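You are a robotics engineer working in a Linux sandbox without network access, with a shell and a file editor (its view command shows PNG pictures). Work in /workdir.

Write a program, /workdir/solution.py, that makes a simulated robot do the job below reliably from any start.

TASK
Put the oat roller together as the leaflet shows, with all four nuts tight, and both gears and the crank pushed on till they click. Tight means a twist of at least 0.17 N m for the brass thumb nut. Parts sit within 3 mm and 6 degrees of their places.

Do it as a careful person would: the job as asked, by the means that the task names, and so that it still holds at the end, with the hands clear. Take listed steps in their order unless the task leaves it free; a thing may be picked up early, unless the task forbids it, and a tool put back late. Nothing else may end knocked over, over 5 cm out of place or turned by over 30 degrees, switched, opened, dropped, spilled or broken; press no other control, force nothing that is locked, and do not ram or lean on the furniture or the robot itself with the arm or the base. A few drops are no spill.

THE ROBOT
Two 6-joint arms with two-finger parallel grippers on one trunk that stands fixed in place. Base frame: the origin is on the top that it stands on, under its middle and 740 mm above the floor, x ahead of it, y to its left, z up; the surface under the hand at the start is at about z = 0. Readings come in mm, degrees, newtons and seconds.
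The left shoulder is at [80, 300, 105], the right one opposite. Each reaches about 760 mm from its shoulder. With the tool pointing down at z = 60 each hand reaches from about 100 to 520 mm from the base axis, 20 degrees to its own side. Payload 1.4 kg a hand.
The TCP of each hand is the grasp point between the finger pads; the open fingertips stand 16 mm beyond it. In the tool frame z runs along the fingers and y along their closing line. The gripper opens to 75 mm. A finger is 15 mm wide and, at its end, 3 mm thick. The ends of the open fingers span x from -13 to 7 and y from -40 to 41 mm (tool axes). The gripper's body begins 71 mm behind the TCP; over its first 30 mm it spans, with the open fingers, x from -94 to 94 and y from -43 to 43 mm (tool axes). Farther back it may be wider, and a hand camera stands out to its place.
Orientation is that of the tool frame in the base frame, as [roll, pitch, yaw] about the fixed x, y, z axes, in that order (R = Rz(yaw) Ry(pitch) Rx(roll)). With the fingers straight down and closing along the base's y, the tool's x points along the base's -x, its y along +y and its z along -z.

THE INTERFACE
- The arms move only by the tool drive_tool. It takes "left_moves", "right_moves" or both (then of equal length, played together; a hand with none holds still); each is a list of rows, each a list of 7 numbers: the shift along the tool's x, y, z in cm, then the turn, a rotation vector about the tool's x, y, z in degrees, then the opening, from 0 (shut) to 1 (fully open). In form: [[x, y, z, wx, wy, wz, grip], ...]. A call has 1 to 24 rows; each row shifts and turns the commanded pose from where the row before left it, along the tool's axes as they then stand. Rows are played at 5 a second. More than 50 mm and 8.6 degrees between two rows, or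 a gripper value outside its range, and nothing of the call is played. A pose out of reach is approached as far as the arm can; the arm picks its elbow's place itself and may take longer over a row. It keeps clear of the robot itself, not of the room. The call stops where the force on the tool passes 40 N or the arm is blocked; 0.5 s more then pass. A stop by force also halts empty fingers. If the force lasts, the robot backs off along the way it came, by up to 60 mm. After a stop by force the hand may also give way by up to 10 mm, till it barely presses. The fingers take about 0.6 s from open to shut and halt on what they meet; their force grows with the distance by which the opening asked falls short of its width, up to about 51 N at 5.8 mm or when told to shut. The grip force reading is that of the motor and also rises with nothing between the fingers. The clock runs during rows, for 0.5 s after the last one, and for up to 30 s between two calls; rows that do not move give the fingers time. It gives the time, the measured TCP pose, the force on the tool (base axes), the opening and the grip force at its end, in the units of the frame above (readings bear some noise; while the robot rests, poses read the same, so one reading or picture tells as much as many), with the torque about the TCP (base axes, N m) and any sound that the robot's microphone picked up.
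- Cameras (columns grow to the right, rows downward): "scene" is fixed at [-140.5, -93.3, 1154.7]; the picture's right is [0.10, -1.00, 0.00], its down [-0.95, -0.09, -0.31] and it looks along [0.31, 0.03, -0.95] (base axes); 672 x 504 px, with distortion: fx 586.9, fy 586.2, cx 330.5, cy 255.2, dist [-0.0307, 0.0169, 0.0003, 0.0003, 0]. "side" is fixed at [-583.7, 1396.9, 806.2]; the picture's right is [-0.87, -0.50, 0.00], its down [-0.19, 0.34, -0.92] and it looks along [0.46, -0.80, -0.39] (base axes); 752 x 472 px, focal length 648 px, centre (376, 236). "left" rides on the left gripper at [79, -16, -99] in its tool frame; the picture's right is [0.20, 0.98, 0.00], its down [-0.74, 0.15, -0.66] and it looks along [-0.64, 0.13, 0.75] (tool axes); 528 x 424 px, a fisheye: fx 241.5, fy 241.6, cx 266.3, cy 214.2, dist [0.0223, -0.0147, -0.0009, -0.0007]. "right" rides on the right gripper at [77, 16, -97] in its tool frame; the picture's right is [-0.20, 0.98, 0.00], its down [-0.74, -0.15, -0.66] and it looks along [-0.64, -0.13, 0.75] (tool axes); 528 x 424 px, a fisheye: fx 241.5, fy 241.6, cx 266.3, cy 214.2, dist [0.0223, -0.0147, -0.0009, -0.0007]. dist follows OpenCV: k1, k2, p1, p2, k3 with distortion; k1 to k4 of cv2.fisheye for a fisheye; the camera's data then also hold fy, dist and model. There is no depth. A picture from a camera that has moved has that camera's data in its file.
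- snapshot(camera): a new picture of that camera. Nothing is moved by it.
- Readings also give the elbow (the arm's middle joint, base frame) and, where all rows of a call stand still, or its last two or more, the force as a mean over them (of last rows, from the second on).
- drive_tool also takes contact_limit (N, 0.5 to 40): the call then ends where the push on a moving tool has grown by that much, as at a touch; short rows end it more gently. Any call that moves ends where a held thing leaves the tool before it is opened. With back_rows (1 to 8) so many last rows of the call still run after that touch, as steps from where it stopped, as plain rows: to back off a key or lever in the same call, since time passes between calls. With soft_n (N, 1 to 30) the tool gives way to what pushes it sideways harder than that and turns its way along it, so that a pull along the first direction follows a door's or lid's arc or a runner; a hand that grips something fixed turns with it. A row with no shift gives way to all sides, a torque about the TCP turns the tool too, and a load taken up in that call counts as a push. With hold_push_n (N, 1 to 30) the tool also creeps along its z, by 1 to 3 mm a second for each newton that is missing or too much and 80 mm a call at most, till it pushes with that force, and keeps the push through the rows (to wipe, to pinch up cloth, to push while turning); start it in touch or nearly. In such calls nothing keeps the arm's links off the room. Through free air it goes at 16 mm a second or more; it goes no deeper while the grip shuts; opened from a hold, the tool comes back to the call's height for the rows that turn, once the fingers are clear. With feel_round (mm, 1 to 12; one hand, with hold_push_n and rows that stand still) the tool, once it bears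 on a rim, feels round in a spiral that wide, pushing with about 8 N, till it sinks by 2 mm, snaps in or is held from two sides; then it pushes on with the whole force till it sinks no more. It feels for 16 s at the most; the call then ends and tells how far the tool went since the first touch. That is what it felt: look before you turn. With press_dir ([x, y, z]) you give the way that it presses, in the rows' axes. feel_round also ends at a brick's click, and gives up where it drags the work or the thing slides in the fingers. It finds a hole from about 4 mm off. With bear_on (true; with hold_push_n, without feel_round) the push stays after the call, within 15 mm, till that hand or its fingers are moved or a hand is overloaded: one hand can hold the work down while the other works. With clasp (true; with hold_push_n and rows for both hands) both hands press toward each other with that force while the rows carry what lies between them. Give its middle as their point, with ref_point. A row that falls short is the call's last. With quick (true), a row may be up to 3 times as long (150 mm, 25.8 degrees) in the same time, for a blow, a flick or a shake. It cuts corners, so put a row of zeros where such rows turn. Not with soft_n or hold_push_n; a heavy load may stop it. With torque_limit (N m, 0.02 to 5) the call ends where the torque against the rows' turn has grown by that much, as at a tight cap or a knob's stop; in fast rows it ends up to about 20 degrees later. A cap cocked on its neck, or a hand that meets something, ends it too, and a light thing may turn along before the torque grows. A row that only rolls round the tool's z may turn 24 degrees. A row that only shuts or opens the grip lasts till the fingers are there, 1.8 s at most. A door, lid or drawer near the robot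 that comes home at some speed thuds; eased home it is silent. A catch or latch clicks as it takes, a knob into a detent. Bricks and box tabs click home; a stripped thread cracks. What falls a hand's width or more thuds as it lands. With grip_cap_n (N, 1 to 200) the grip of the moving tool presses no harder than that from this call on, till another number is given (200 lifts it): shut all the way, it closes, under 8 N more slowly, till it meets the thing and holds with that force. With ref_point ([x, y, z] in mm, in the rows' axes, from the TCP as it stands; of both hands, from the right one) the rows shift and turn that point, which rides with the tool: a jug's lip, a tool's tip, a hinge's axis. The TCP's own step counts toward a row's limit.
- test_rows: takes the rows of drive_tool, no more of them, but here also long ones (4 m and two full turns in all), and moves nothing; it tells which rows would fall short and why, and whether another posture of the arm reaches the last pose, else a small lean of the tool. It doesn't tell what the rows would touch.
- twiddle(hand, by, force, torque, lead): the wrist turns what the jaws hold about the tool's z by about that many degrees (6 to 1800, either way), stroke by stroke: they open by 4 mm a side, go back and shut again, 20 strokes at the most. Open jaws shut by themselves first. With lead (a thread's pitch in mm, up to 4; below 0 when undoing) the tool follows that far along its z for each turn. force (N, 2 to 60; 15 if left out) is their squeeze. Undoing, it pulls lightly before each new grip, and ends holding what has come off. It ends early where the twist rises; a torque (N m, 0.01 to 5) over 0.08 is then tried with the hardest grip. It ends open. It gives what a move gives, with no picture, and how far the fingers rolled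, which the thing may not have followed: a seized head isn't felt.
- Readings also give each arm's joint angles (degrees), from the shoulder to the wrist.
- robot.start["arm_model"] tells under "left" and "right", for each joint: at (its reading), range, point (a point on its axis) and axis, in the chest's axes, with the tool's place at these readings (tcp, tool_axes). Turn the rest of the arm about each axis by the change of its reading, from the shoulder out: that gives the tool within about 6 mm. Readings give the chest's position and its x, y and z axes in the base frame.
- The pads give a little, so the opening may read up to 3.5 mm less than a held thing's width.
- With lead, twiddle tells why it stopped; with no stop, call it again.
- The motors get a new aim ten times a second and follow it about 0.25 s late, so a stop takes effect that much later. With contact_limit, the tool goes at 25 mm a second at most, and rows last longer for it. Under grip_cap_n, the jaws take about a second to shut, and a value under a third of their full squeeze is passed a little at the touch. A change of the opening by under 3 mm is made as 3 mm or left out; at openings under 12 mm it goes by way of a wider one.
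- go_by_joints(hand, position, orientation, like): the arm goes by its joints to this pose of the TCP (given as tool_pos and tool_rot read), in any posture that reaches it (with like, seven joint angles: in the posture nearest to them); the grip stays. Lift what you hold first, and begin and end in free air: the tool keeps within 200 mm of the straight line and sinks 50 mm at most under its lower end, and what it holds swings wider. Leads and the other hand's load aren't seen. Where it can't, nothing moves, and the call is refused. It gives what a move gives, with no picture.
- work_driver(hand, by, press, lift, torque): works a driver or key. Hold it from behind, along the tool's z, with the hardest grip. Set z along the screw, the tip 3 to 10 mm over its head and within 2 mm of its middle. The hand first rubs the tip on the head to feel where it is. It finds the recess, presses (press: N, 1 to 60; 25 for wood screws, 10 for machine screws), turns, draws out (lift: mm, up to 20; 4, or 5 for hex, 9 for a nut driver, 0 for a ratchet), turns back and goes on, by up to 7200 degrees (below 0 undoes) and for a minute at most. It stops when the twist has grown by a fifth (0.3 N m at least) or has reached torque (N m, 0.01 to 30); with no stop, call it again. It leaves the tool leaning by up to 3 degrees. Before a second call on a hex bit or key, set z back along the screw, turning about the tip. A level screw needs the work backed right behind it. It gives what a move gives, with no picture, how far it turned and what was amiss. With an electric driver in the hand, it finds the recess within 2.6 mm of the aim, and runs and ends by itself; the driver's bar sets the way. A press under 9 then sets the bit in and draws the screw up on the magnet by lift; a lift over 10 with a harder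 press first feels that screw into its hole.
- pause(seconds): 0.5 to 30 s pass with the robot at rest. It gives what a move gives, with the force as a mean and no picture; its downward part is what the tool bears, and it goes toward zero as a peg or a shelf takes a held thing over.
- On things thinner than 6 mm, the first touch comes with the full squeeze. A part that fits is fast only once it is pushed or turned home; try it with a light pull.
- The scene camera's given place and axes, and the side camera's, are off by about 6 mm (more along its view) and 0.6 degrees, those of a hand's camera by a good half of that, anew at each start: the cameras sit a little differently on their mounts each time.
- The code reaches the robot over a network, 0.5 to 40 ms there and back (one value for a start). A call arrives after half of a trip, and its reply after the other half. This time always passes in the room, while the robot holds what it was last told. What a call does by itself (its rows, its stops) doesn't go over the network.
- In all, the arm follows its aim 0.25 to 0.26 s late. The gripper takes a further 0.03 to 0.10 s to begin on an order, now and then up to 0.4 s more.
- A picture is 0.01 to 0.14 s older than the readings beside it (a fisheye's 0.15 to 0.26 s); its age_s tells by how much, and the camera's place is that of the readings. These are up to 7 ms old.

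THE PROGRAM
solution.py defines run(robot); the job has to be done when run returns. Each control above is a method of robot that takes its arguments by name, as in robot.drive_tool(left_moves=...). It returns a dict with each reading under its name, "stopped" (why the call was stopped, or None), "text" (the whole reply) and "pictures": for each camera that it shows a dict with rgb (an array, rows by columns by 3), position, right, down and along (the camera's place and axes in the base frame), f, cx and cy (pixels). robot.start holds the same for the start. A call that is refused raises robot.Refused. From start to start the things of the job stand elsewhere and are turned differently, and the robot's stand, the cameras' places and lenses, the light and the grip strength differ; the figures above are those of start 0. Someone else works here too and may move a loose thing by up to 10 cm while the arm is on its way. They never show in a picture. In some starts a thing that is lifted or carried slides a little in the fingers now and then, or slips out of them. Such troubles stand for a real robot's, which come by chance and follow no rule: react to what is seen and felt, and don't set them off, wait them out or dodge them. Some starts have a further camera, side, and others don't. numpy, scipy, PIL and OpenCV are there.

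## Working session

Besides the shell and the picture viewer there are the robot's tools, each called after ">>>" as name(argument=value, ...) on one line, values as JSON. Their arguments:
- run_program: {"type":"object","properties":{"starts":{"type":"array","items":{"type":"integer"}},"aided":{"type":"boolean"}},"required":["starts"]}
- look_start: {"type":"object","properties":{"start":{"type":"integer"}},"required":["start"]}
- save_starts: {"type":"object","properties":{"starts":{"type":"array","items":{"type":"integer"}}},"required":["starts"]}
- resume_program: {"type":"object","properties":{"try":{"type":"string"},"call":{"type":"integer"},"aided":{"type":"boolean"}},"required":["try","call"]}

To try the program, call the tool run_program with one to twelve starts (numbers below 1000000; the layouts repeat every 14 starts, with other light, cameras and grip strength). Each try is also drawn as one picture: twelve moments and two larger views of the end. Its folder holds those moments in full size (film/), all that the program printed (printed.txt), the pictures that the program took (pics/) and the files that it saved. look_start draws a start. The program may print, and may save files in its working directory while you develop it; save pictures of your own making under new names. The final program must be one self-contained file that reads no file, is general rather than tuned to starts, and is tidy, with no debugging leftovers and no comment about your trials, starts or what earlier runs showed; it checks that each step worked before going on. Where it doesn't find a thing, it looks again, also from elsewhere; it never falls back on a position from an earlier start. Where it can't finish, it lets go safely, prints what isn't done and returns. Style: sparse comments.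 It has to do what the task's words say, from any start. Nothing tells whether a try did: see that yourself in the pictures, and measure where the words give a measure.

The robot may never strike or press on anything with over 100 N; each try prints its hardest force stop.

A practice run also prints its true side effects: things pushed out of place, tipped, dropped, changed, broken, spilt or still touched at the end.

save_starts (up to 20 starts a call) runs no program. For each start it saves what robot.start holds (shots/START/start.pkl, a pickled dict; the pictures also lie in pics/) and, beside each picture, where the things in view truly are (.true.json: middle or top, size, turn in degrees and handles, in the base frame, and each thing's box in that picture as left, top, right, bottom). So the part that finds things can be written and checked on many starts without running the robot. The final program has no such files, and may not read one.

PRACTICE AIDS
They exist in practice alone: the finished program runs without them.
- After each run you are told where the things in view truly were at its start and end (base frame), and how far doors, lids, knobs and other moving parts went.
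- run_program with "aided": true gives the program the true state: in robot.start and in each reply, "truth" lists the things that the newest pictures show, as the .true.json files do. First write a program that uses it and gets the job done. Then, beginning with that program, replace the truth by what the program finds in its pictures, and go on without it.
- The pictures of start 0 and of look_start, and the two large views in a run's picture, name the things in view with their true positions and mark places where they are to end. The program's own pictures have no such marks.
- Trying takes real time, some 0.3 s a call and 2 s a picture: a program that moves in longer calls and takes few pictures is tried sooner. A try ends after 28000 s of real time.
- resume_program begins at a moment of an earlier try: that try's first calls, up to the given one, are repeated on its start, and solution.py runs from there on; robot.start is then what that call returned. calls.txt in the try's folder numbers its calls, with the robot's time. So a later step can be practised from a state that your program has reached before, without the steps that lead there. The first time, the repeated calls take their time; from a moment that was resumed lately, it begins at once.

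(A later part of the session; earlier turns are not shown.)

>>> run_program(starts=[175,179,189,193,182,183,184,186,187,190,191,194])

```text
start 175: the program ran to its end; ended at 1779 s after 921 calls; force stops 1, the hardest at 40 N; side effects: none; picture: runs/040_start175/film.png
truly, at the start (base frame, mm): oat roller base middle [703.0, -115.0, 62.0], turned 42.0 degrees; side frame middle [320.0, -213.0, 41.0], turned -88.0 degrees; bearing bar middle [345.0, 214.0, 11.0], turned -18.0 degrees; side frame middle [148.0, 1.0, 41.0], turned -143.0 degrees; bearing bar middle [-65.0, 127.0, 11.0], turned 33.0 degrees; fluted roller middle [557.0, -321.0, 26.0], turned -112.0 degrees; black roller middle [573.0, -262.0, 26.0], turned -112.0 degrees; oat hopper middle [424.0, -101.0, 38.0], turned 121.0 degrees; hopper lid middle [693.0, -438.0, 17.0], turned -46.0 degrees; flake box middle [449.0, 107.0, 20.0], turned -144.0 degrees; brass gear middle [456.0, -215.0, 6.0], turned -83.0 degrees; white gear middle [357.0, -358.0, 6.0], turned -174.0 degrees; roller crank middle [573.0, -528.0, 11.0], turned 38.0 degrees; brass thumb nut middle [114.0, -108.0, 8.0], turned 134.0 degrees; brass thumb nut middle [235.0, -122.0, 8.0], turned 141.0 degrees; brass thumb nut middle [323.0, -55.0, 8.0], turned 141.0 degrees
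truly, at the end (base frame, mm): oat roller base middle [366.0, -49.0, 62.0], turned -162.0 degrees; side frame middle [409.0, -35.0, 61.0], turned 18.0 degrees; bearing bar middle [330.0, -60.0, 112.0], turned 18.0 degrees; side frame middle [323.0, -62.0, 61.0], turned -162.0 degrees; bearing bar middle [403.0, -37.0, 112.0], turned 19.0 degrees; fluted roller middle [349.0, -38.0, 96.0], turned 107.0 degrees; black roller middle [365.0, -65.0, 96.0], turned 107.0 degrees; oat hopper middle [367.0, -48.0, 150.0], turned 16.0 degrees; hopper lid middle [367.0, -48.0, 198.0], turned 16.0 degrees; flake box middle [363.0, -42.0, 40.0], turned -162.0 degrees; brass gear middle [310.0, -50.0, 96.0], turned 107.0 degrees; white gear middle [319.0, -79.0, 96.0], turned 107.0 degrees; roller crank middle [273.0, -61.0, 69.0], turned 106.0 degrees; brass thumb nut middle [316.0, -21.0, 119.0], turned 154.0 degrees; brass thumb nut middle [342.0, -101.0, 119.0], turned 108.0 degrees; brass thumb nut middle [391.0, 3.0, 119.0], turned 107.0 degrees
Trying again: the bar slipped out of the fingers
The oat roller is put together.

start 179: the program ran to its end; ended at 1849 s after 963 calls; force stops 0; side effects: none; picture: runs/040_start179/film.png
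truly, at the start (base frame, mm): oat roller base middle [288.0, -434.0, 62.0], turned -157.0 degrees; side frame middle [160.0, -213.0, 41.0], turned -40.0 degrees; bearing bar middle [139.0, 52.0, 11.0], turned -107.0 degrees; side frame middle [97.0, -120.0, 41.0], turned -113.0 degrees; bearing bar middle [298.0, -128.0, 11.0], turned -89.0 degrees; fluted roller middle [427.0, -568.0, 26.0], turned -162.0 degrees; black roller middle [482.0, -542.0, 26.0], turned -162.0 degrees; oat hopper middle [694.0, -324.0, 38.0], turned -145.0 degrees; hopper lid middle [764.0, -534.0, 17.0], turned 108.0 degrees; flake box middle [453.0, -271.0, 20.0], turned 108.0 degrees; brass gear middle [532.0, -408.0, 6.0], turned 120.0 degrees; white gear middle [701.0, -676.0, 6.0], turned -70.0 degrees; roller crank middle [552.0, -639.0, 11.0], turned 34.0 degrees; brass thumb nut middle [19.0, 120.0, 8.0], turned -29.0 degrees; brass thumb nut middle [399.0, -20.0, 8.0], turned -35.0 degrees; brass thumb nut middle [292.0, 122.0, 8.0], turned -176.0 degrees
truly, at the end (base frame, mm): oat roller base middle [359.0, -77.0, 62.0], turned -163.0 degrees; side frame middle [401.0, -63.0, 61.0], turned 17.0 degrees; bearing bar middle [322.0, -89.0, 112.0], turned -163.0 degrees; side frame middle [315.0, -90.0, 61.0], turned -163.0 degrees; bearing bar middle [395.0, -65.0, 112.0], turned -163.0 degrees; fluted roller middle [341.0, -65.0, 96.0], turned 107.0 degrees; black roller middle [357.0, -93.0, 96.0], turned 107.0 degrees; oat hopper middle [359.0, -76.0, 150.0], turned -162.0 degrees; hopper lid middle [359.0, -75.0, 198.0], turned -162.0 degrees; flake box middle [357.0, -69.0, 40.0], turned -163.0 degrees; brass gear middle [302.0, -77.0, 96.0], turned -73.0 degrees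; white gear middle [312.0, -107.0, 96.0], turned -73.0 degrees; roller crank middle [266.0, -89.0, 69.0], turned -72.0 degrees; brass thumb nut middle [309.0, -49.0, 119.0], turned -112.0 degrees; brass thumb nut middle [383.0, -25.0, 119.0], turned -149.0 degrees; brass thumb nut middle [408.0, -105.0, 119.0], turned 140.0 degrees
Trying again: the base is not where it was
Trying again: the white gear slipped out of the fingers
The oat roller is put together.

start 189: the program ran to its end; ended at 2024 s after 1093 calls; force stops 0; side effects: none; picture: runs/040_start189/film.png
truly, at the start (base frame, mm): oat roller base middle [703.0, -115.0, 62.0], turned 42.0 degrees; side frame middle [320.0, -213.0, 41.0], turned -88.0 degrees; bearing bar middle [345.0, 214.0, 11.0], turned -18.0 degrees; side frame middle [148.0, 1.0, 41.0], turned -143.0 degrees; bearing bar middle [-65.0, 127.0, 11.0], turned 33.0 degrees; fluted roller middle [557.0, -321.0, 26.0], turned -112.0 degrees; black roller middle [573.0, -262.0, 26.0], turned -112.0 degrees; oat hopper middle [424.0, -101.0, 38.0], turned 121.0 degrees; hopper lid middle [693.0, -438.0, 17.0], turned -46.0 degrees; flake box middle [449.0, 107.0, 20.0], turned -144.0 degrees; brass gear middle [456.0, -215.0, 6.0], turned -83.0 degrees; white gear middle [357.0, -358.0, 6.0], turned -174.0 degrees; roller crank middle [573.0, -528.0, 11.0], turned 38.0 degrees; brass thumb nut middle [114.0, -108.0, 8.0], turned 134.0 degrees; brass thumb nut middle [235.0, -122.0, 8.0], turned 141.0 degrees; brass thumb nut middle [323.0, -55.0, 8.0], turned 141.0 degrees
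truly, at the end (base frame, mm): oat roller base middle [384.0, -38.0, 62.0], turned -157.0 degrees; side frame middle [425.0, -19.0, 61.0], turned 23.0 degrees; bearing bar middle [419.0, -22.0, 112.0], turned 23.0 degrees; side frame middle [342.0, -55.0, 61.0], turned -157.0 degrees; bearing bar middle [348.0, -53.0, 112.0], turned 24.0 degrees; fluted roller middle [366.0, -28.0, 96.0], turned 113.0 degrees; black roller middle [385.0, -54.0, 96.0], turned 113.0 degrees; oat hopper middle [384.0, -37.0, 150.0], turned 23.0 degrees; hopper lid middle [383.0, -38.0, 198.0], turned 23.0 degrees; flake box middle [381.0, -31.0, 40.0], turned -157.0 degrees; brass gear middle [328.0, -44.0, 96.0], turned 113.0 degrees; white gear middle [341.0, -73.0, 96.0], turned 113.0 degrees; roller crank middle [292.0, -57.0, 69.0], turned 113.0 degrees; brass thumb nut middle [404.0, 16.0, 119.0], turned 170.0 degrees; brass thumb nut middle [365.0, -92.0, 119.0], turned 124.0 degrees; brass thumb nut middle [332.0, -15.0, 119.0], turned 68.0 degrees
Trying again: the fluted roller is not where it was
Trying again: the lid does not go in
The oat roller is put together.

start 193: the program ran to its end; ended at 1987 s after 1075 calls; force stops 0; side effects: none; picture: runs/040_start193/film.png
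truly, at the start (base frame, mm): oat roller base middle [288.0, -434.0, 62.0], turned -157.0 degrees; side frame middle [160.0, -213.0, 41.0], turned -40.0 degrees; bearing bar middle [139.0, 52.0, 11.0], turned -107.0 degrees; side frame middle [97.0, -120.0, 41.0], turned -113.0 degrees; bearing bar middle [298.0, -128.0, 11.0], turned -89.0 degrees; fluted roller middle [427.0, -568.0, 26.0], turned -162.0 degrees; black roller middle [482.0, -542.0, 26.0], turned -162.0 degrees; oat hopper middle [694.0, -324.0, 38.0], turned -145.0 degrees; hopper lid middle [764.0, -534.0, 17.0], turned 108.0 degrees; flake box middle [453.0, -271.0, 20.0], turned 108.0 degrees; brass gear middle [532.0, -408.0, 6.0], turned 120.0 degrees; white gear middle [701.0, -676.0, 6.0], turned -70.0 degrees; roller crank middle [552.0, -639.0, 11.0], turned 34.0 degrees; brass thumb nut middle [19.0, 120.0, 8.0], turned -29.0 degrees; brass thumb nut middle [399.0, -20.0, 8.0], turned -35.0 degrees; brass thumb nut middle [292.0, 122.0, 8.0], turned -176.0 degrees
truly, at the end (base frame, mm): oat roller base middle [339.0, -101.0, 62.0], turned 156.0 degrees; side frame middle [380.0, -119.0, 61.0], turned -24.0 degrees; bearing bar middle [373.0, -118.0, 112.0], turned 156.0 degrees; side frame middle [298.0, -82.0, 61.0], turned 156.0 degrees; bearing bar middle [304.0, -85.0, 112.0], turned -24.0 degrees; fluted roller middle [334.0, -81.0, 96.0], turned 66.0 degrees; oat hopper middle [338.0, -102.0, 150.0], turned -25.0 degrees; hopper lid middle [339.0, -101.0, 198.0], turned 155.0 degrees; flake box middle [342.0, -94.0, 40.0], turned 156.0 degrees; brass gear middle [296.0, -64.0, 96.0], turned -114.0 degrees; white gear middle [283.0, -93.0, 96.0], turned 66.0 degrees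; roller crank middle [263.0, -46.0, 69.0], turned 66.0 degrees; brass thumb nut middle [391.0, -79.0, 119.0], turned -129.0 degrees; brass thumb nut middle [286.0, -124.0, 119.0], turned -106.0 degrees; brass thumb nut middle [357.0, -156.0, 119.0], turned 116.0 degrees; brass thumb nut middle [320.0, -47.0, 119.0], turned 42.0 degrees
Trying again: the box does not sit right
Not done: the crank does not hang straight

start 182: the program ran to its end; ended at 1763 s after 905 calls; force stops 0; side effects: none; picture: runs/040_start182/film.png
truly, at the start (base frame, mm): oat roller base middle [205.0, -101.0, 62.0], turned 3.0 degrees; side frame middle [300.0, 202.0, 41.0], turned -70.0 degrees; bearing bar middle [394.0, 218.0, 11.0], turned -4.0 degrees; side frame middle [124.0, 23.0, 41.0], turned 73.0 degrees; bearing bar middle [230.0, 408.0, 11.0], turned -134.0 degrees; fluted roller middle [275.0, -310.0, 26.0], turned -169.0 degrees; black roller middle [333.0, -292.0, 26.0], turned -169.0 degrees; oat hopper middle [429.0, -135.0, 38.0], turned 166.0 degrees; hopper lid middle [290.0, -485.0, 17.0], turned -42.0 degrees; flake box middle [473.0, 33.0, 20.0], turned -166.0 degrees; brass gear middle [190.0, -245.0, 6.0], turned 75.0 degrees; white gear middle [477.0, -321.0, 6.0], turned 146.0 degrees; roller crank middle [127.0, -444.0, 11.0], turned 2.0 degrees; brass thumb nut middle [343.0, 98.0, 8.0], turned 111.0 degrees; brass thumb nut middle [253.0, 102.0, 8.0], turned 91.0 degrees; brass thumb nut middle [256.0, 324.0, 8.0], turned 29.0 degrees
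truly, at the end (base frame, mm): oat roller base middle [374.0, -26.0, 62.0], turned -178.0 degrees; side frame middle [328.0, -27.0, 61.0], turned -178.0 degrees; bearing bar middle [335.0, -28.0, 112.0], turned 2.0 degrees; side frame middle [419.0, -25.0, 61.0], turned 1.0 degrees; bearing bar middle [413.0, -26.0, 112.0], turned -179.0 degrees; fluted roller middle [360.0, -10.0, 96.0], turned 91.0 degrees; black roller middle [368.0, -42.0, 96.0], turned 92.0 degrees; oat hopper middle [375.0, -27.0, 150.0], turned -179.0 degrees; hopper lid middle [375.0, -26.0, 198.0], turned 1.0 degrees; flake box middle [373.0, -18.0, 40.0], turned -179.0 degrees; brass gear middle [319.0, -11.0, 96.0], turned 91.0 degrees; white gear middle [320.0, -43.0, 96.0], turned -88.0 degrees; roller crank middle [281.0, -12.0, 69.0], turned -87.0 degrees; brass thumb nut middle [333.0, 15.0, 119.0], turned 113.0 degrees; brass thumb nut middle [336.0, -69.0, 119.0], turned 34.0 degrees; brass thumb nut middle [411.0, 17.0, 119.0], turned -2.0 degrees
Trying again: the bar does not sit right
The oat roller is put together.

start 183: the program ran to its end; ended at 831 s after 400 calls; force stops 0; side effects: none; picture: runs/040_start183/film.png
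truly, at the start (base frame, mm): oat roller base middle [343.0, 227.0, 62.0], turned -125.0 degrees; side frame middle [523.0, 149.0, 41.0], turned -133.0 degrees; bearing bar middle [589.0, 205.0, 11.0], turned 48.0 degrees; side frame middle [653.0, 359.0, 41.0], turned -40.0 degrees; bearing bar middle [304.0, 498.0, 11.0], turned 7.0 degrees; fluted roller middle [112.0, 68.0, 26.0], turned 131.0 degrees; black roller middle [157.0, 27.0, 26.0], turned 131.0 degrees; oat hopper middle [334.0, -85.0, 38.0], turned 122.0 degrees; hopper lid middle [215.0, -257.0, 17.0], turned -114.0 degrees; flake box middle [454.0, 33.0, 20.0], turned 172.0 degrees; brass gear middle [51.0, 91.0, 6.0], turned -161.0 degrees; white gear middle [-56.0, -104.0, 6.0], turned 1.0 degrees; roller crank middle [51.0, -141.0, 11.0], turned -37.0 degrees; brass thumb nut middle [585.0, 423.0, 8.0], turned 36.0 degrees; brass thumb nut middle [681.0, 239.0, 8.0], turned -45.0 degrees; brass thumb nut middle [387.0, 394.0, 8.0], turned 23.0 degrees
truly, at the end (base frame, mm): oat roller base middle [356.0, 67.0, 62.0], turned -150.0 degrees; side frame middle [316.0, 45.0, 61.0], turned -150.0 degrees; bearing bar middle [389.0, 87.0, 113.0], turned 30.0 degrees; side frame middle [395.0, 89.0, 61.0], turned 30.0 degrees; bearing bar middle [304.0, 498.0, 11.0], turned 7.0 degrees; fluted roller middle [337.0, 74.0, 96.0], turned -61.0 degrees; black roller middle [359.0, 50.0, 96.0], turned 119.0 degrees; oat hopper middle [251.0, 453.0, 38.0], turned -138.0 degrees; hopper lid middle [215.0, -257.0, 17.0], turned -114.0 degrees; flake box middle [351.0, 73.0, 40.0], turned -150.0 degrees; brass gear middle [51.0, 91.0, 6.0], turned -161.0 degrees; white gear middle [-56.0, -104.0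, 6.0], turned 1.0 degrees; roller crank middle [51.0, -141.0, 11.0], turned -37.0 degrees; brass thumb nut middle [585.0, 423.0, 8.0], turned 36.0 degrees; brass thumb nut middle [681.0, 239.0, 8.0], turned -45.0 degrees; brass thumb nut middle [387.0, 394.0, 8.0], turned 23.0 degrees
Trying again: the bar slipped out of the fingers
Trying again: the bar is not where it was
Trying again: a place cannot be looked at
Trying again: the grip on the bar failed
Trying again: the bar is not where it was
Trying again: the right arm was stopped on its way: out of reach
Trying again: no clear way for the right arm
Trying again: no clear way for the right arm
Trying again: the right arm was stopped on its way: out of reach
Trying again: the right arm was stopped on its way: out of reach
Trying again: no clear way for the right arm
Stopped: no clear way for the right arm
Not done: a bar is not fitted; a nut is not fitted; a nut is not fitted; a nut is not fitted; a nut is not fitted; a white gear is not fitted; a brass gear is not fitted; a crank is not fitted; a hopper is not fitted; a lid is not fitted

start 184: the program ran to its end; ended at 1668 s after 859 calls; force stops 0; side effects: none; picture: runs/040_start184/film.png
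truly, at the start (base frame, mm): oat roller base middle [230.0, -333.0, 62.0], turned -63.0 degrees; side frame middle [411.0, -301.0, 41.0], turned 164.0 degrees; bearing bar middle [491.0, 61.0, 11.0], turned -33.0 degrees; side frame middle [162.0, -134.0, 41.0], turned 101.0 degrees; bearing bar middle [190.0, -7.0, 11.0], turned -65.0 degrees; fluted roller middle [274.0, -544.0, 26.0], turned 172.0 degrees; black roller middle [334.0, -545.0, 26.0], turned 172.0 degrees; oat hopper middle [528.0, -543.0, 38.0], turned 63.0 degrees; hopper lid middle [464.0, -728.0, 17.0], turned 178.0 degrees; flake box middle [448.0, -84.0, 20.0], turned 50.0 degrees; brass gear middle [54.0, -605.0, 6.0], turned -77.0 degrees; white gear middle [103.0, -523.0, 6.0], turned -141.0 degrees; roller crank middle [206.0, -777.0, 11.0], turned 5.0 degrees; brass thumb nut middle [300.0, -186.0, 8.0], turned -15.0 degrees; brass thumb nut middle [330.0, -20.0, 8.0], turned 141.0 degrees; brass thumb nut middle [157.0, 86.0, 8.0], turned 179.0 degrees
truly, at the end (base frame, mm): oat roller base middle [381.0, -31.0, 62.0], turned -161.0 degrees; side frame middle [338.0, -46.0, 61.0], turned -161.0 degrees; bearing bar middle [417.0, -18.0, 112.0], turned 20.0 degrees; side frame middle [423.0, -16.0, 61.0], turned 19.0 degrees; bearing bar middle [345.0, -44.0, 112.0], turned -161.0 degrees; fluted roller middle [363.0, -20.0, 96.0], turned 109.0 degrees; black roller middle [380.0, -48.0, 96.0], turned 109.0 degrees; oat hopper middle [381.0, -30.0, 150.0], turned -160.0 degrees; hopper lid middle [381.0, -30.0, 198.0], turned -161.0 degrees; flake box middle [379.0, -24.0, 40.0], turned -161.0 degrees; brass gear middle [324.0, -34.0, 96.0], turned 109.0 degrees; white gear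 middle [335.0, -64.0, 96.0], turned 109.0 degrees; roller crank middle [289.0, -47.0, 69.0], turned -70.0 degrees; brass thumb nut middle [431.0, -58.0, 119.0], turned 6.0 degrees; brass thumb nut middle [330.0, -5.0, 119.0], turned 69.0 degrees; brass thumb nut middle [357.0, -84.0, 119.0], turned 123.0 degrees
Trying again: the box is not where it was
The oat roller is put together.

start 186: the program ran to its end; ended at 1661 s after 853 calls; force stops 0; side effects: none; picture: runs/040_start186/film.png
truly, at the start (base frame, mm): oat roller base middle [277.0, -183.0, 62.0], turned 179.0 degrees; side frame middle [112.0, -100.0, 41.0], turned 9.0 degrees; bearing bar middle [287.0, 168.0, 11.0], turned -1.0 degrees; side frame middle [475.0, 261.0, 41.0], turned 5.0 degrees; bearing bar middle [337.0, 17.0, 11.0], turned -103.0 degrees; fluted roller middle [233.0, -394.0, 26.0], turned -180.0 degrees; black roller middle [293.0, -386.0, 26.0], turned -180.0 degrees; oat hopper middle [517.0, -214.0, 38.0], turned 57.0 degrees; hopper lid middle [502.0, -442.0, 17.0], turned 65.0 degrees; flake box middle [463.0, -86.0, 20.0], turned -94.0 degrees; brass gear middle [249.0, -666.0, 6.0], turned -7.0 degrees; white gear middle [368.0, -297.0, 6.0], turned 129.0 degrees; roller crank middle [170.0, -580.0, 11.0], turned -16.0 degrees; brass thumb nut middle [201.0, 253.0, 8.0], turned -12.0 degrees; brass thumb nut middle [540.0, 17.0, 8.0], turned 107.0 degrees; brass thumb nut middle [312.0, 274.0, 8.0], turned -173.0 degrees
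truly, at the end (base frame, mm): oat roller base middle [388.0, -8.0, 62.0], turned -153.0 degrees; side frame middle [429.0, 14.0, 61.0], turned 27.0 degrees; bearing bar middle [423.0, 10.0, 112.0], turned 27.0 degrees; side frame middle [348.0, -29.0, 61.0], turned -153.0 degrees; bearing bar middle [353.0, -27.0, 112.0], turned 27.0 degrees; fluted roller middle [371.0, 1.0, 96.0], turned 118.0 degrees; black roller middle [391.0, -24.0, 96.0], turned 117.0 degrees; oat hopper middle [388.0, -9.0, 150.0], turned 28.0 degrees; hopper lid middle [388.0, -9.0, 198.0], turned 28.0 degrees; flake box middle [384.0, 0.0, 40.0], turned -153.0 degrees; brass gear middle [333.0, -19.0, 96.0], turned -61.0 degrees; white gear middle [347.0, -46.0, 96.0], turned -63.0 degrees; roller crank middle [300.0, -35.0, 69.0], turned 117.0 degrees; brass thumb nut middle [442.0, -28.0, 119.0], turned -113.0 degrees; brass thumb nut middle [404.0, 47.0, 119.0], turned 103.0 degrees; brass thumb nut middle [334.0, 11.0, 119.0], turned 99.0 degrees
Trying again: no clear way for the left arm
Not done: the white gear was not heard to click; the brass gear was not heard to click

start 187: the program ran to its end; ended at 1459 s after 758 calls; force stops 0; side effects: none; picture: runs/040_start187/film.png
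truly, at the start (base frame, mm): oat roller base middle [322.0, -45.0, 62.0], turned -84.0 degrees; side frame middle [128.0, -88.0, 41.0], turned -92.0 degrees; bearing bar middle [193.0, 460.0, 11.0], turned 100.0 degrees; side frame middle [495.0, 232.0, 41.0], turned -171.0 degrees; bearing bar middle [375.0, 371.0, 11.0], turned 146.0 degrees; fluted roller middle [283.0, -274.0, 26.0], turned -146.0 degrees; black roller middle [329.0, -235.0, 26.0], turned -146.0 degrees; oat hopper middle [513.0, -103.0, 38.0], turned 162.0 degrees; hopper lid middle [477.0, -357.0, 17.0], turned -170.0 degrees; flake box middle [328.0, 190.0, 20.0], turned -1.0 degrees; brass gear middle [95.0, -161.0, 6.0], turned 26.0 degrees; white gear middle [309.0, -497.0, 6.0], turned 122.0 degrees; roller crank middle [173.0, -416.0, 11.0], turned 16.0 degrees; brass thumb nut middle [254.0, 171.0, 8.0], turned -136.0 degrees; brass thumb nut middle [129.0, 36.0, 8.0], turned 114.0 degrees; brass thumb nut middle [518.0, 418.0, 8.0], turned -179.0 degrees
truly, at the end (base frame, mm): oat roller base middle [369.0, -4.0, 62.0], turned -141.0 degrees; side frame middle [333.0, -32.0, 61.0], turned -141.0 degrees; bearing bar middle [399.0, 21.0, 112.0], turned 38.0 degrees; side frame middle [403.0, 25.0, 61.0], turned 39.0 degrees; bearing bar middle [339.0, -27.0, 112.0], turned 39.0 degrees; fluted roller middle [348.0, 2.0, 96.0], turned -51.0 degrees; black roller middle [374.0, -20.0, 96.0], turned 129.0 degrees; oat hopper middle [369.0, -3.0, 150.0], turned -141.0 degrees; hopper lid middle [369.0, -3.0, 198.0], turned -141.0 degrees; flake box middle [364.0, 3.0, 40.0], turned -141.0 degrees; brass gear middle [316.0, -24.0, 96.0], turned 129.0 degrees; white gear middle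 [337.0, -50.0, 96.0], turned 129.0 degrees; roller crank middle [287.0, -48.0, 69.0], turned -46.0 degrees; brass thumb nut middle [425.0, -12.0, 119.0], turned 172.0 degrees; brass thumb nut middle [365.0, -61.0, 119.0], turned 29.0 degrees; brass thumb nut middle [373.0, 54.0, 119.0], turned 111.0 degrees
Trying again: the grip on the brass gear failed
Trying again: the right arm was stopped on its way: stopped in row 5 (right hand): the arm was blocked (arm near the robot's body); the commanded pose is now the measured one
Trying again: the crank slipped out of the fingers
The oat roller is put together.

start 190: the program ran to its end; ended at 1828 s after 819 calls; force stops 0; side effects: none; picture: runs/040_start190/film.png
truly, at the start (base frame, mm): oat roller base middle [239.0, -421.0, 62.0], turned 168.0 degrees; side frame middle [372.0, -182.0, 41.0], turned -29.0 degrees; bearing bar middle [163.0, 77.0, 11.0], turned -17.0 degrees; side frame middle [149.0, -104.0, 41.0], turned -29.0 degrees; bearing bar middle [92.0, -44.0, 11.0], turned -20.0 degrees; fluted roller middle [408.0, -536.0, 26.0], turned -155.0 degrees; black roller middle [459.0, -504.0, 26.0], turned -155.0 degrees; oat hopper middle [543.0, -381.0, 38.0], turned -31.0 degrees; hopper lid middle [664.0, -296.0, 17.0], turned -108.0 degrees; flake box middle [292.0, -3.0, 20.0], turned 162.0 degrees; brass gear middle [776.0, -459.0, 6.0], turned -163.0 degrees; white gear middle [721.0, -414.0, 6.0], turned 162.0 degrees; roller crank middle [693.0, -569.0, 11.0], turned 33.0 degrees; brass thumb nut middle [189.0, -164.0, 8.0], turned 86.0 degrees; brass thumb nut middle [53.0, 60.0, 8.0], turned 52.0 degrees; brass thumb nut middle [303.0, -122.0, 8.0], turned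 143.0 degrees
truly, at the end (base frame, mm): oat roller base middle [351.0, -97.0, 62.0], turned 142.0 degrees; side frame middle [386.0, -125.0, 61.0], turned -38.0 degrees; bearing bar middle [321.0, -73.0, 112.0], turned -38.0 degrees; side frame middle [315.0, -69.0, 61.0], turned 142.0 degrees; bearing bar middle [381.0, -120.0, 112.0], turned -38.0 degrees; fluted roller middle [350.0, -76.0, 96.0], turned 52.0 degrees; black roller middle [336.0, -106.0, 96.0], turned 52.0 degrees; oat hopper middle [543.0, -381.0, 38.0], turned -31.0 degrees; hopper lid middle [664.0, -296.0, 17.0], turned -108.0 degrees; flake box middle [356.0, -90.0, 40.0], turned 142.0 degrees; brass gear middle [776.0, -459.0, 6.0], turned -163.0 degrees; white gear middle [721.0, -414.0, 6.0], turned 162.0 degrees; roller crank middle [693.0, -569.0, 11.0], turned 33.0 degrees; brass thumb nut middle [356.0, -154.0, 119.0], turned 72.0 degrees; brass thumb nut middle [407.0, -88.0, 119.0], turned 147.0 degrees; brass thumb nut middle [346.0, -40.0, 119.0], turned 88.0 degrees
Trying again: the base is not where it was
Trying again: a pose is out of reach
Trying again: the nut does not sit right
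Trying again: the nut does not sit right
Trying again: the nut is not where it was
Trying again: the nut is not where it was
Trying again: not found: nut
Trying again: the nut is not where it was
Trying again: the nut is not where it was
Trying again: the nut is not where it was
Trying again: the nut is not where it was
Trying again: not found: nut
Stopped: not found: nut
Not done: a nut is not fitted; a white gear is not fitted; a brass gear is not fitted; a crank is not fitted; a hopper is not fitted; a lid is not fitted

start 191: the program ran to its end; ended at 1551 s after 816 calls; force stops 0; side effects: none; picture: runs/040_start191/film.png
truly, at the start (base frame, mm): oat roller base middle [326.0, -174.0, 62.0], turned 47.0 degrees; side frame middle [182.0, -135.0, 41.0], turned 143.0 degrees; bearing bar middle [111.0, 118.0, 11.0], turned 112.0 degrees; side frame middle [152.0, 21.0, 41.0], turned 99.0 degrees; bearing bar middle [-33.0, 142.0, 11.0], turned 92.0 degrees; fluted roller middle [496.0, -417.0, 26.0], turned -102.0 degrees; black roller middle [501.0, -357.0, 26.0], turned -102.0 degrees; oat hopper middle [586.0, -119.0, 38.0], turned 56.0 degrees; hopper lid middle [696.0, -259.0, 17.0], turned -120.0 degrees; flake box middle [470.0, -24.0, 20.0], turned 129.0 degrees; brass gear middle [399.0, -307.0, 6.0], turned 88.0 degrees; white gear middle [511.0, -211.0, 6.0], turned 2.0 degrees; roller crank middle [720.0, -446.0, 11.0], turned 10.0 degrees; brass thumb nut middle [348.0, 155.0, 8.0], turned 108.0 degrees; brass thumb nut middle [261.0, 263.0, 8.0], turned 36.0 degrees; brass thumb nut middle [348.0, 57.0, 8.0], turned -180.0 degrees
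truly, at the end (base frame, mm): oat roller base middle [374.0, -64.0, 62.0], turned -152.0 degrees; side frame middle [334.0, -84.0, 61.0], turned -152.0 degrees; bearing bar middle [341.0, -83.0, 112.0], turned 28.0 degrees; side frame middle [414.0, -43.0, 61.0], turned 28.0 degrees; bearing bar middle [408.0, -47.0, 112.0], turned 28.0 degrees; fluted roller middle [355.0, -56.0, 96.0], turned 117.0 degrees; black roller middle [376.0, -80.0, 96.0], turned 117.0 degrees; oat hopper middle [375.0, -65.0, 150.0], turned 29.0 degrees; hopper lid middle [374.0, -66.0, 198.0], turned -151.0 degrees; flake box middle [371.0, -57.0, 40.0], turned -152.0 degrees; brass gear middle [319.0, -75.0, 96.0], turned -62.0 degrees; white gear middle [333.0, -103.0, 96.0], turned 117.0 degrees; roller crank middle [285.0, -92.0, 69.0], turned 117.0 degrees; brass thumb nut middle [389.0, -9.0, 119.0], turned 31.0 degrees; brass thumb nut middle [428.0, -83.0, 119.0], turned 1.0 degrees; brass thumb nut middle [320.0, -45.0, 119.0], turned 161.0 degrees
The oat roller is put together.

start 194: the program ran to its end; ended at 1773 s after 907 calls; force stops 0; side effects: none; picture: runs/040_start194/film.png
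truly, at the start (base frame, mm): oat roller base middle [338.0, -169.0, 62.0], turned -45.0 degrees; side frame middle [171.0, -228.0, 41.0], turned -54.0 degrees; bearing bar middle [-34.0, 127.0, 11.0], turned 62.0 degrees; side frame middle [223.0, -15.0, 41.0], turned -97.0 degrees; bearing bar middle [315.0, 139.0, 11.0], turned 18.0 degrees; fluted roller middle [493.0, -412.0, 26.0], turned -106.0 degrees; black roller middle [502.0, -352.0, 26.0], turned -106.0 degrees; oat hopper middle [295.0, -383.0, 38.0], turned -138.0 degrees; hopper lid middle [767.0, -161.0, 17.0], turned -80.0 degrees; flake box middle [501.0, -120.0, 20.0], turned 25.0 degrees; brass gear middle [789.0, -500.0, 6.0], turned -153.0 degrees; white gear middle [772.0, -384.0, 6.0], turned 108.0 degrees; roller crank middle [619.0, -583.0, 11.0], turned 52.0 degrees; brass thumb nut middle [129.0, 226.0, 8.0], turned -2.0 degrees; brass thumb nut middle [170.0, 116.0, 8.0], turned -143.0 degrees; brass thumb nut middle [421.0, 26.0, 8.0], turned -109.0 degrees
truly, at the end (base frame, mm): oat roller base middle [354.0, -51.0, 62.0], turned -171.0 degrees; side frame middle [310.0, -59.0, 61.0], turned -171.0 degrees; bearing bar middle [393.0, -45.0, 112.0], turned -171.0 degrees; side frame middle [399.0, -44.0, 61.0], turned 9.0 degrees; bearing bar middle [317.0, -58.0, 112.0], turned 9.0 degrees; fluted roller middle [339.0, -38.0, 96.0], turned 100.0 degrees; black roller middle [351.0, -68.0, 96.0], turned 100.0 degrees; oat hopper middle [355.0, -51.0, 150.0], turned -170.0 degrees; hopper lid middle [354.0, -51.0, 198.0], turned 10.0 degrees; flake box middle [353.0, -44.0, 40.0], turned -171.0 degrees; brass gear middle [299.0, -45.0, 96.0], turned 100.0 degrees; white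 gear middle [304.0, -76.0, 96.0], turned 100.0 degrees; roller crank middle [261.0, -51.0, 69.0], turned 97.0 degrees; brass thumb nut middle [386.0, -4.0, 119.0], turned -101.0 degrees; brass thumb nut middle [399.0, -87.0, 119.0], turned 163.0 degrees; brass thumb nut middle [309.0, -16.0, 119.0], turned -116.0 degrees
The oat roller is put together.
```

```bash
cd /workdir; ls runs/040_start183/pics | grep png | tail -75 | tr '\n' ' '; echo; ls runs/040_start190/pics | grep png | tail -150 | tr '\n' ' '; cat mont.py | head -20; sed -n 25,248p src/l_job.py
```

```text
185_left.png 187_left.png 201_left.png 202_scene.png 205_right.png 207_right.png 212_right.png 215_right.png 217_right.png 227_right.png 231_left.png 235_left.png 236_scene.png 238_left.png 240_left.png 244_left.png 247_left.png 249_left.png 255_left.png 256_scene.png 259_right.png 261_right.png 269_right.png 271_right.png 273_right.png 281_right.png 293_right.png 296_left.png 304_left.png 307_right.png 313_right.png 314_scene.png 317_left.png 319_left.png 326_scene.png 327_scene.png 329_left.png 331_left.png 333_left.png 335_left.png 342_left.png 344_left.png 347_left.png 355_left.png 356_scene.png 359_left.png 361_left.png 363_scene.png 364_scene.png 366_scene.png 367_scene.png 369_left.png 371_left.png 373_left.png 382_scene.png 383_scene.png 385_left.png 387_left.png 389_scene.png 390_scene.png 397_scene.png 398_scene.png 401_left.png 403_scene.png 404_scene.png 406_left.png 408_scene.png 409_scene.png 411_left.png 417_scene.png 418_scene.png 422_left.png 428_scene.png 429_scene.png 432_left.png 
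286_right.png 288_right.png 292_right.png 294_right.png 296_right.png 304_right.png 307_left.png 311_left.png 312_scene.png 315_right.png 317_right.png 321_right.png 324_right.png 326_right.png 338_right.png 339_scene.png 342_right.png 344_right.png 352_right.png 354_right.png 360_right.png 361_scene.png 364_right.png 366_right.png 370_right.png 372_right.png 374_right.png 383_right.png 387_left.png 392_left.png 397_right.png 403_right.png 404_scene.png 407_left.png 409_left.png 413_left.png 415_left.png 417_left.png 426_left.png 427_scene.png 430_right.png 432_right.png 436_right.png 438_right.png 440_right.png 448_right.png 452_left.png 458_left.png 459_scene.png 463_right.png 465_right.png 469_right.png 471_right.png 473_right.png 479_right.png 481_right.png 515_right.png 516_scene.png 518_right.png 520_right.png 526_right.png 528_right.png 530_right.png 535_right.png 541_right.png 543_right.png 579_right.png 580_scene.png 582_right.png 584_right.png 593_right.png 595_right.png 597_right.png 607_right.png 609_right.png 639_right.png 640_scene.png 643_left.png 645_left.png 650_left.png 652_left.png 654_left.png 664_left.png 666_left.png 701_left.png 704_right.png 706_right.png 708_right.png 713_right.png 714_right.png 718_scene.png 719_scene.png 721_right.png 724_left.png 727_right.png 729_scene.png 730_scene.png 734_left.png 737_left.png 740_right.png 742_scene.png 743_scene.png 746_right.png 748_right.png 751_left.png 753_left.png 756_right.png 758_right.png 760_right.png 763_left.png 766_right.png 768_right.png 773_left.png 778_right.png 780_right.png 781_scene.png 782_scene.png 785_left.png 788_left.png 791_right.png 793_scene.png 794_scene.png 797_left.png 799_left.png 802_right.png 804_scene.png 805_scene.png 807_right.png 810_left.png 813_right.png 815_scene.png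 816_scene.png 818_right.png 821_left.png 824_right.png 826_scene.png 827_scene.png 829_right.png 832_left.png 835_left.png 837_left.png 840_right.png 842_right.png 844_right.png 847_left.png 850_right.png 852_right.png 856_left.png 862_right.png 864_right.png import sys, cv2, numpy as np
# mont.py DIR cols scale n1 n2 ... [crop=x0,y0,x1,y1]
d, cols, sc = sys.argv[1], int(sys.argv[2]), float(sys.argv[3])
crop = next((list(map(int, a[5:].split(','))) for a in sys.argv[4:] if a.startswith('crop=')), None)
ims = []
for n in sys.argv[4:]:
    if n.startswith('crop='): continue
    dd, n = (n.split(':') if ':' in n else (d, n))
    im = cv2.imread('runs/%s/ov/%s.jpg' % (dd, n))
    if im is None: print('none', n); continue
    if crop: im = im[crop[1]:crop[3], crop[0]:crop[2]]
    im = cv2.resize(im, None, fx=sc, fy=sc, interpolation=cv2.INTER_AREA if sc < 1 else cv2.INTER_CUBIC)
    cv2.putText(im, n, (5, 20), 0, 0.7, (255, 255, 0), 2); ims.append(im)
while len(ims) % cols: ims.append(0 * ims[0])
cv2.imwrite('/tmp/m.png', np.vstack([np.hstack(ims[i:i + cols]) for i in range(0, len(ims), cols)]))
        own = [(-40, 0, 0), (40, 0, 0)] if len(carriers) == 1 else [(0, 0, 0)]
        due, found = (np.vstack([apply(T, own) for T in poses]) for poses in zip(*[(t.seat.goal, t.rel) for t in carriers]))
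        angle = np.angle(complex(*(found[1] - found[0])[:2]) / complex(*(due[1] - due[0])[:2]), True)
        return self.base.pose @ shift(*found.mean(0)) @ rz(angle) @ shift(*-due.mean(0))

    def fetch(self, kind, seats):
        """Gets a part into a hand that can put it in one of the seats: (arm, seat)."""
        relays = cleared = 0
        for _ in range(12):
            self.review()
            things, places = self.loose(kind), [seat.on(self.anchor(kind)) for seat in seats]
            if any(self.right(thing) for thing in things if has_toppled(thing)):
                continue
            for slack in (0, 1, 2)[min(relays // 2, 2):]:
                takers = self.place_ways(things[0], places, slack)
                if takers:
                    break
            direct = self.carry_ways(things, places, slack)
            log('FETCH', kind, slack, [round(w.cost, 1) for w in direct[:3]], [round(w.cost, 1) for w in takers[:3]])  #D
            least = takers[0].cost + slack if takers else np.inf

            def easier(skip):
                return [way for way in self.place_ways(things[0], places, 0, skip) if way.cost < least - 1.3]

            if least > 3.2 + cleared and self.make_way(easier, ()):
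                cleared += 1
            elif not takers and not direct:
                break
            else:
                thing = direct[0].thing if direct else min(things, key=lambda t: np.linalg.norm(t.middle - self.base.middle))
                if not direct or not relays and direct[0].cost > least + 3.5:
                    givers, relays = self.lay_hold(thing), relays + 1
                    if not direct and self.carry_ways([thing], places, slack) or self.relay(thing, givers, takers):
                        continue
                    if not direct and relays > 4:
                        break
                    if not direct:
                        self.put_aside(thing, [(*thing.middle[:2], 60)])
                        continue
                self.pick(direct[0].thing, direct[0])
                return direct[0].arm, seats[direct[0].place]
        raise Trouble('the %s cannot be brought to its place' % kind)

    def mount(self, kind):
        taken = [t.seat.goal[:3, 3] for t in self.world.of(kind) if t.seat]
        arm, seat = self.fetch(kind, [s for s in SEATS[kind] if not any(np.allclose(s.goal[:3, 3], p) for p in taken)])
        thing, arm.clicked = arm.held, False
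        turn, spare = self.insert(arm, lambda: seat.on(self.anchor(kind)))
        place = seat.on(self.anchor(kind))
        if kind == 'box':
            self.lower_box(arm, place, turn, spare)
        elif kind in CLICKING:
            self.push_on(arm, place, turn)
        else:
            if kind == 'frame':
                self.slide(arm, place, turn, 4, within=3.5)
                arm.line(moved(place.at(2), place.lean) @ turn @ inv(thing.rel), 3, trust=0)
            if not self.slide(arm, place, turn, place.short, place.lean) and place.left(thing.pose) > place.short + 6:
                raise Trouble('the %s sticks on its way in' % kind)
        thing.seat, thing.clicked = copy(seat), arm.clicked
        thing.seat.goal = moved(seat.goal, seat.home) @ (np.eye(4) if kind == 'crank' else turn)
        self.let_go(arm, arm.hold.opening(spare), self.base)
        return thing, arm

    def lower_box(self, arm, place, turn, spare):
        """Brings the box down clear of the back stop, as far as the hand allows, and then up against it."""
        room, tool = Room(arm, alone=True), turn @ inv(arm.held.rel)
        clear = [d for d in (0.5, 3) if room.crowding(place.at(d, moved(place.goal, place.home) @ tool)[None], arm.hold.opening(spare)) < np.inf]
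        short = min(clear + [place.short])
        if not self.slide(arm, place, turn, short + 1.5, within=2.5):
            raise Trouble('the box sticks on its way in')
        arm.line(moved(place.at(short), place.lean) @ tool, 2, trust=0, rest=3)

    def push_on(self, arm, place, turn):
        """Slides the held part along its shaft and pushes till it clicks, or as hard as the wrist can."""
        thing = arm.held
        if place.left(thing.pose) > 5:
            self.slide(arm, place, turn, 3.5, within=2.5)
        if place.left(thing.pose) > 8:
            raise Trouble('the %s sticks on its shaft' % thing.kind)
        if not arm.clicked:
            self.push(arm, place.goal @ turn @ inv(thing.rel), thing.rel[:3, 3], place.out, (6, 12, 18, 24, 30))

    def inspect(self, arm, thing):
        """Fits a part that was put in to a new picture, starting from each of the ways in which it may sit."""
        home, view = thing.seat.on(inv(self.base.pose) @ self.anchor(thing.kind)), View(arm.picture())
        arm.look(view, thing)
        sd = np.hypot(home.play, spread(0.8, 0.3 + 1.7 * np.abs(home.out @ home.goal[:3, :3])))
        guesses = [home.goal, thing.rel, home.at(4), home.at(8)]
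        if thing.kind == 'crank':
            swing = twist_of(inv(home.goal) @ thing.rel)[0]
            guesses, sd[0] = [home.at(d) @ rx(np.degrees(swing) * k) for d in (0, 3.5) for k in (1, 0.5, 0)], 0.12
        self.world.try_starts(arm, view, thing, guesses, sd)
        wider = [spread((0, k, k) if thing.kind in ROLLERS else (k, k, k * (thing.kind not in ROUND)), k) for k in (2.5, 6)]
        self.world.widen(arm, view, thing, wider, shift(*thing.shape.middle))

    def misfit(self, thing):
        """How far a part is from home along its way in and across it, and by what angle."""
        kind, place = thing.kind, thing.seat.on(self.anchor(thing.kind))
        axis = 0 if kind in (*ROLLERS, 'crank') else 2
        tilt = np.degrees(np.arccos(min(place.goal[:3, axis] @ thing.pose[:3, axis], 1)))
        aside, angle = gap(place.at(place.left(thing.pose)), thing.pose)
        log('MISFIT', kind, thing.match, np.round([place.left(thing.pose), aside, tilt, angle], 1), self.off(thing, place, np.eye(4)))  #D
        return place.left(thing.pose), aside, angle if kind in ('box', 'hopper', 'lid') else tilt

    def sits(self, thing):
        left, aside, angle = self.misfit(thing)
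        return left < 2 and aside < ASIDE.get(thing.kind, 5) and angle < (8 if thing.kind in ROUND else 4.5)

    def check(self, thing, arm):
        """Looks how a part sits, from more sides if that is in doubt; False if it does not show."""
        self.world.loosen(self.base, spread((0, 0, 0.3), (0.5, 0.5, 0)))
        sights, shun, before = [], [], thing.rel
        for _ in range(3):
            arm, thing.rel = arm or self.vantage(thing.middle, 170, shun), before
            self.inspect(arm, thing)
            if (thing.match or 0) > 0.42:
                fine = self.sits(thing) or thing.kind == 'nut' and not thing.clicked and self.misfit(thing)[1] < 2.5
                if fine and thing.match > 0.55:
                    return True
                sights.append((thing.match + 0.08 * fine, thing.rel))
                if len(sights) > 1:
                    break
            shun, arm = shun + [arm.camera[:3, 3]], None
        thing.rel = max(sights, key=lambda sight: sight[0])[1] if sights else before
        return bool(sights)

    def finish(self, thing, arm):
        """Checks that a part is home, and presses or screws it home or takes it up again if it is not."""
        kind, seat = thing.kind, thing.seat
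        for tries in range(5):
            if not self.check(thing, arm):
                if self.has_fallen(thing):
                    break
                thing.rel = seat.goal
            (left, aside, angle), place = self.misfit(thing), seat.on(self.anchor(kind))
            if self.sits(thing) and (thing.clicked or kind not in (*CLICKING, 'nut') or kind in CLICKING and tries > 1):
                return
            if kind == 'nut' and aside < 5:
                arm = self.screw(thing, arm)
            elif kind == 'box' and left < 2 and angle < 4.5 and tries < 2:
                arm = self.push_in(thing)
            elif kind in PRESS_SPOTS and aside < 5:
                spots = np.array(PRESS_SPOTS[kind], float)
                heights = apply(thing.rel, spots) @ seat.out
                forces = (8, 16, 24, 32, 40, 48) if kind in CLICKING else (5, 10 + 5 * tries)
                arm = self.press(thing, place, spots[heights > heights.max() - 1.2], forces, 14 * (kind in ROUND))
                thing.clicked |= arm.clicked
            else:
                self.take_out(thing, place)
                break
        raise Trouble('the %s does not sit right' % kind)

    def take_out(self, thing, place):
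        self.world.hand_over(thing, None)
        thing.seat = None
        for way in self.pick_ways(thing)[:1]:
            self.pick(thing, way)
            way.arm.place = place

    def close_up(self, thing):
        """Pushes a frame or bar inward against its studs, so that the shafts stand out far enough for the gears to click."""
        side = np.sign(thing.rel[0, 3])
        out = side * self.base.pose[:3, 0]
        spots = np.array(CLOSING_SPOTS[thing.kind]) + 8 * np.round(out @ thing.pose[:3, :3])
        arm = self.press(thing, Place(moved(thing.pose, -1.5 * out), out=out), spots, (7, 12, 18, 25), lean=84, enough=11)
        self.world.put(thing, moved(thing.seat.goal, (-0.7 * side, 0, 0)), self.base, 0.7 * thing.seat.play)
        for roller in self.world.of(*ROLLERS):
            self.world.loosen(roller, spread(0, (0.7, 0, 0)))
        self.world.loosen(self.base, spread((0, 0, 0.3), (1, 1, 0)))
        arm.look()
        show_truth(self, thing.kind, *ROLLERS)  #D

    def push_in(self, box):
        """Pushes the box by its knob up against the back stop."""
        arm = self.shove(box, self.base.pose @ box.seat.goal, (0, -77.5, 22), -self.base.pose[:3, 1], 3.5)
        self.world.put(box, box.seat.goal, self.base, box.seat.play)
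        arm.look()
        show_truth(self, 'box')  #D
        return arm

    def hang(self, crank):
        """Swings the crank down to hang straight, learning for each side how far the finger has to go."""
        past = {1: 0.8, -1: 0.8}
        for tries in range(9):
            swing = swing_of(crank)
            log('SWING', swing)  #D
            if abs(swing) < 3 + tries / 5:
                return
            side, goal = np.sign(swing), crank.pose @ rx(-swing)
            self.check(crank, self.shove(crank, goal, (44, 11 * side, -55), side * goal[:3, 1], past[side]))
            past[side] = np.clip(past[side] + np.clip(0.5 * side * swing_of(crank), -4, 2.5), -5, 12)

    def has_fallen(self, thing):
        """Whether a part that does not show in its seat lies on the table instead."""
        rel, spot, thing.dropped = thing.rel, self.base.middle[:2], True
        if self.find([thing], [self.shoot(self.scene)], (spot - 260, spot + 260), 0.8):
            thing.seat, thing.lost = None, True
            return True
        thing.dropped = False
        self.world.put(thing, rel, self.base, spread(1, 1))
        return False

    def sweep(self, arm, nut):
        """The longest clear arc of tool poses round a nut, in the tightening direction, with its worth."""
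        room, found = Room(arm, (nut,), alone=True), [(-9, None)]
        axis = shift(*nut.pose[:2, 3], self.base.pose[2, 3] + BAR_TOP + 12.5)
        for lean in (-45, -35, -25, -15, 0):
            G = axis @ rz(-np.arange(0, 360, 10.0)) @ DOWN @ ry(lean) @ shift(z=-10)
            Q, margin = arm.joints_for(G, False)
            clear = [m > 5 and room.crowding(T[None], 34) < 1 for T, m in zip(G, margin)]
            for i in np.flatnonzero(clear):
                arc = [i]
                for k in np.arange(i + 1, i + 19) % 36:
                    if not clear[k] or np.abs(Q[k] - Q[arc[-1]]).max() > 22:
                        break
                    arc.append(k)
                arc = arc[:len(arc) - 1 + len(arc) % 2]
                found.append((len(arc) + min(margin[arc].min(), 20) / 20 + lean / 100, G[arc]))
        return max(found, key=lambda f: f[0])

    def run_down(self, arm, nut, arc):
        """Spins a nut with quick, light strokes to just short of its seat."""
        aims = list(arm.chain.forward(arm.joints_for(arc[::2])[0]))
```

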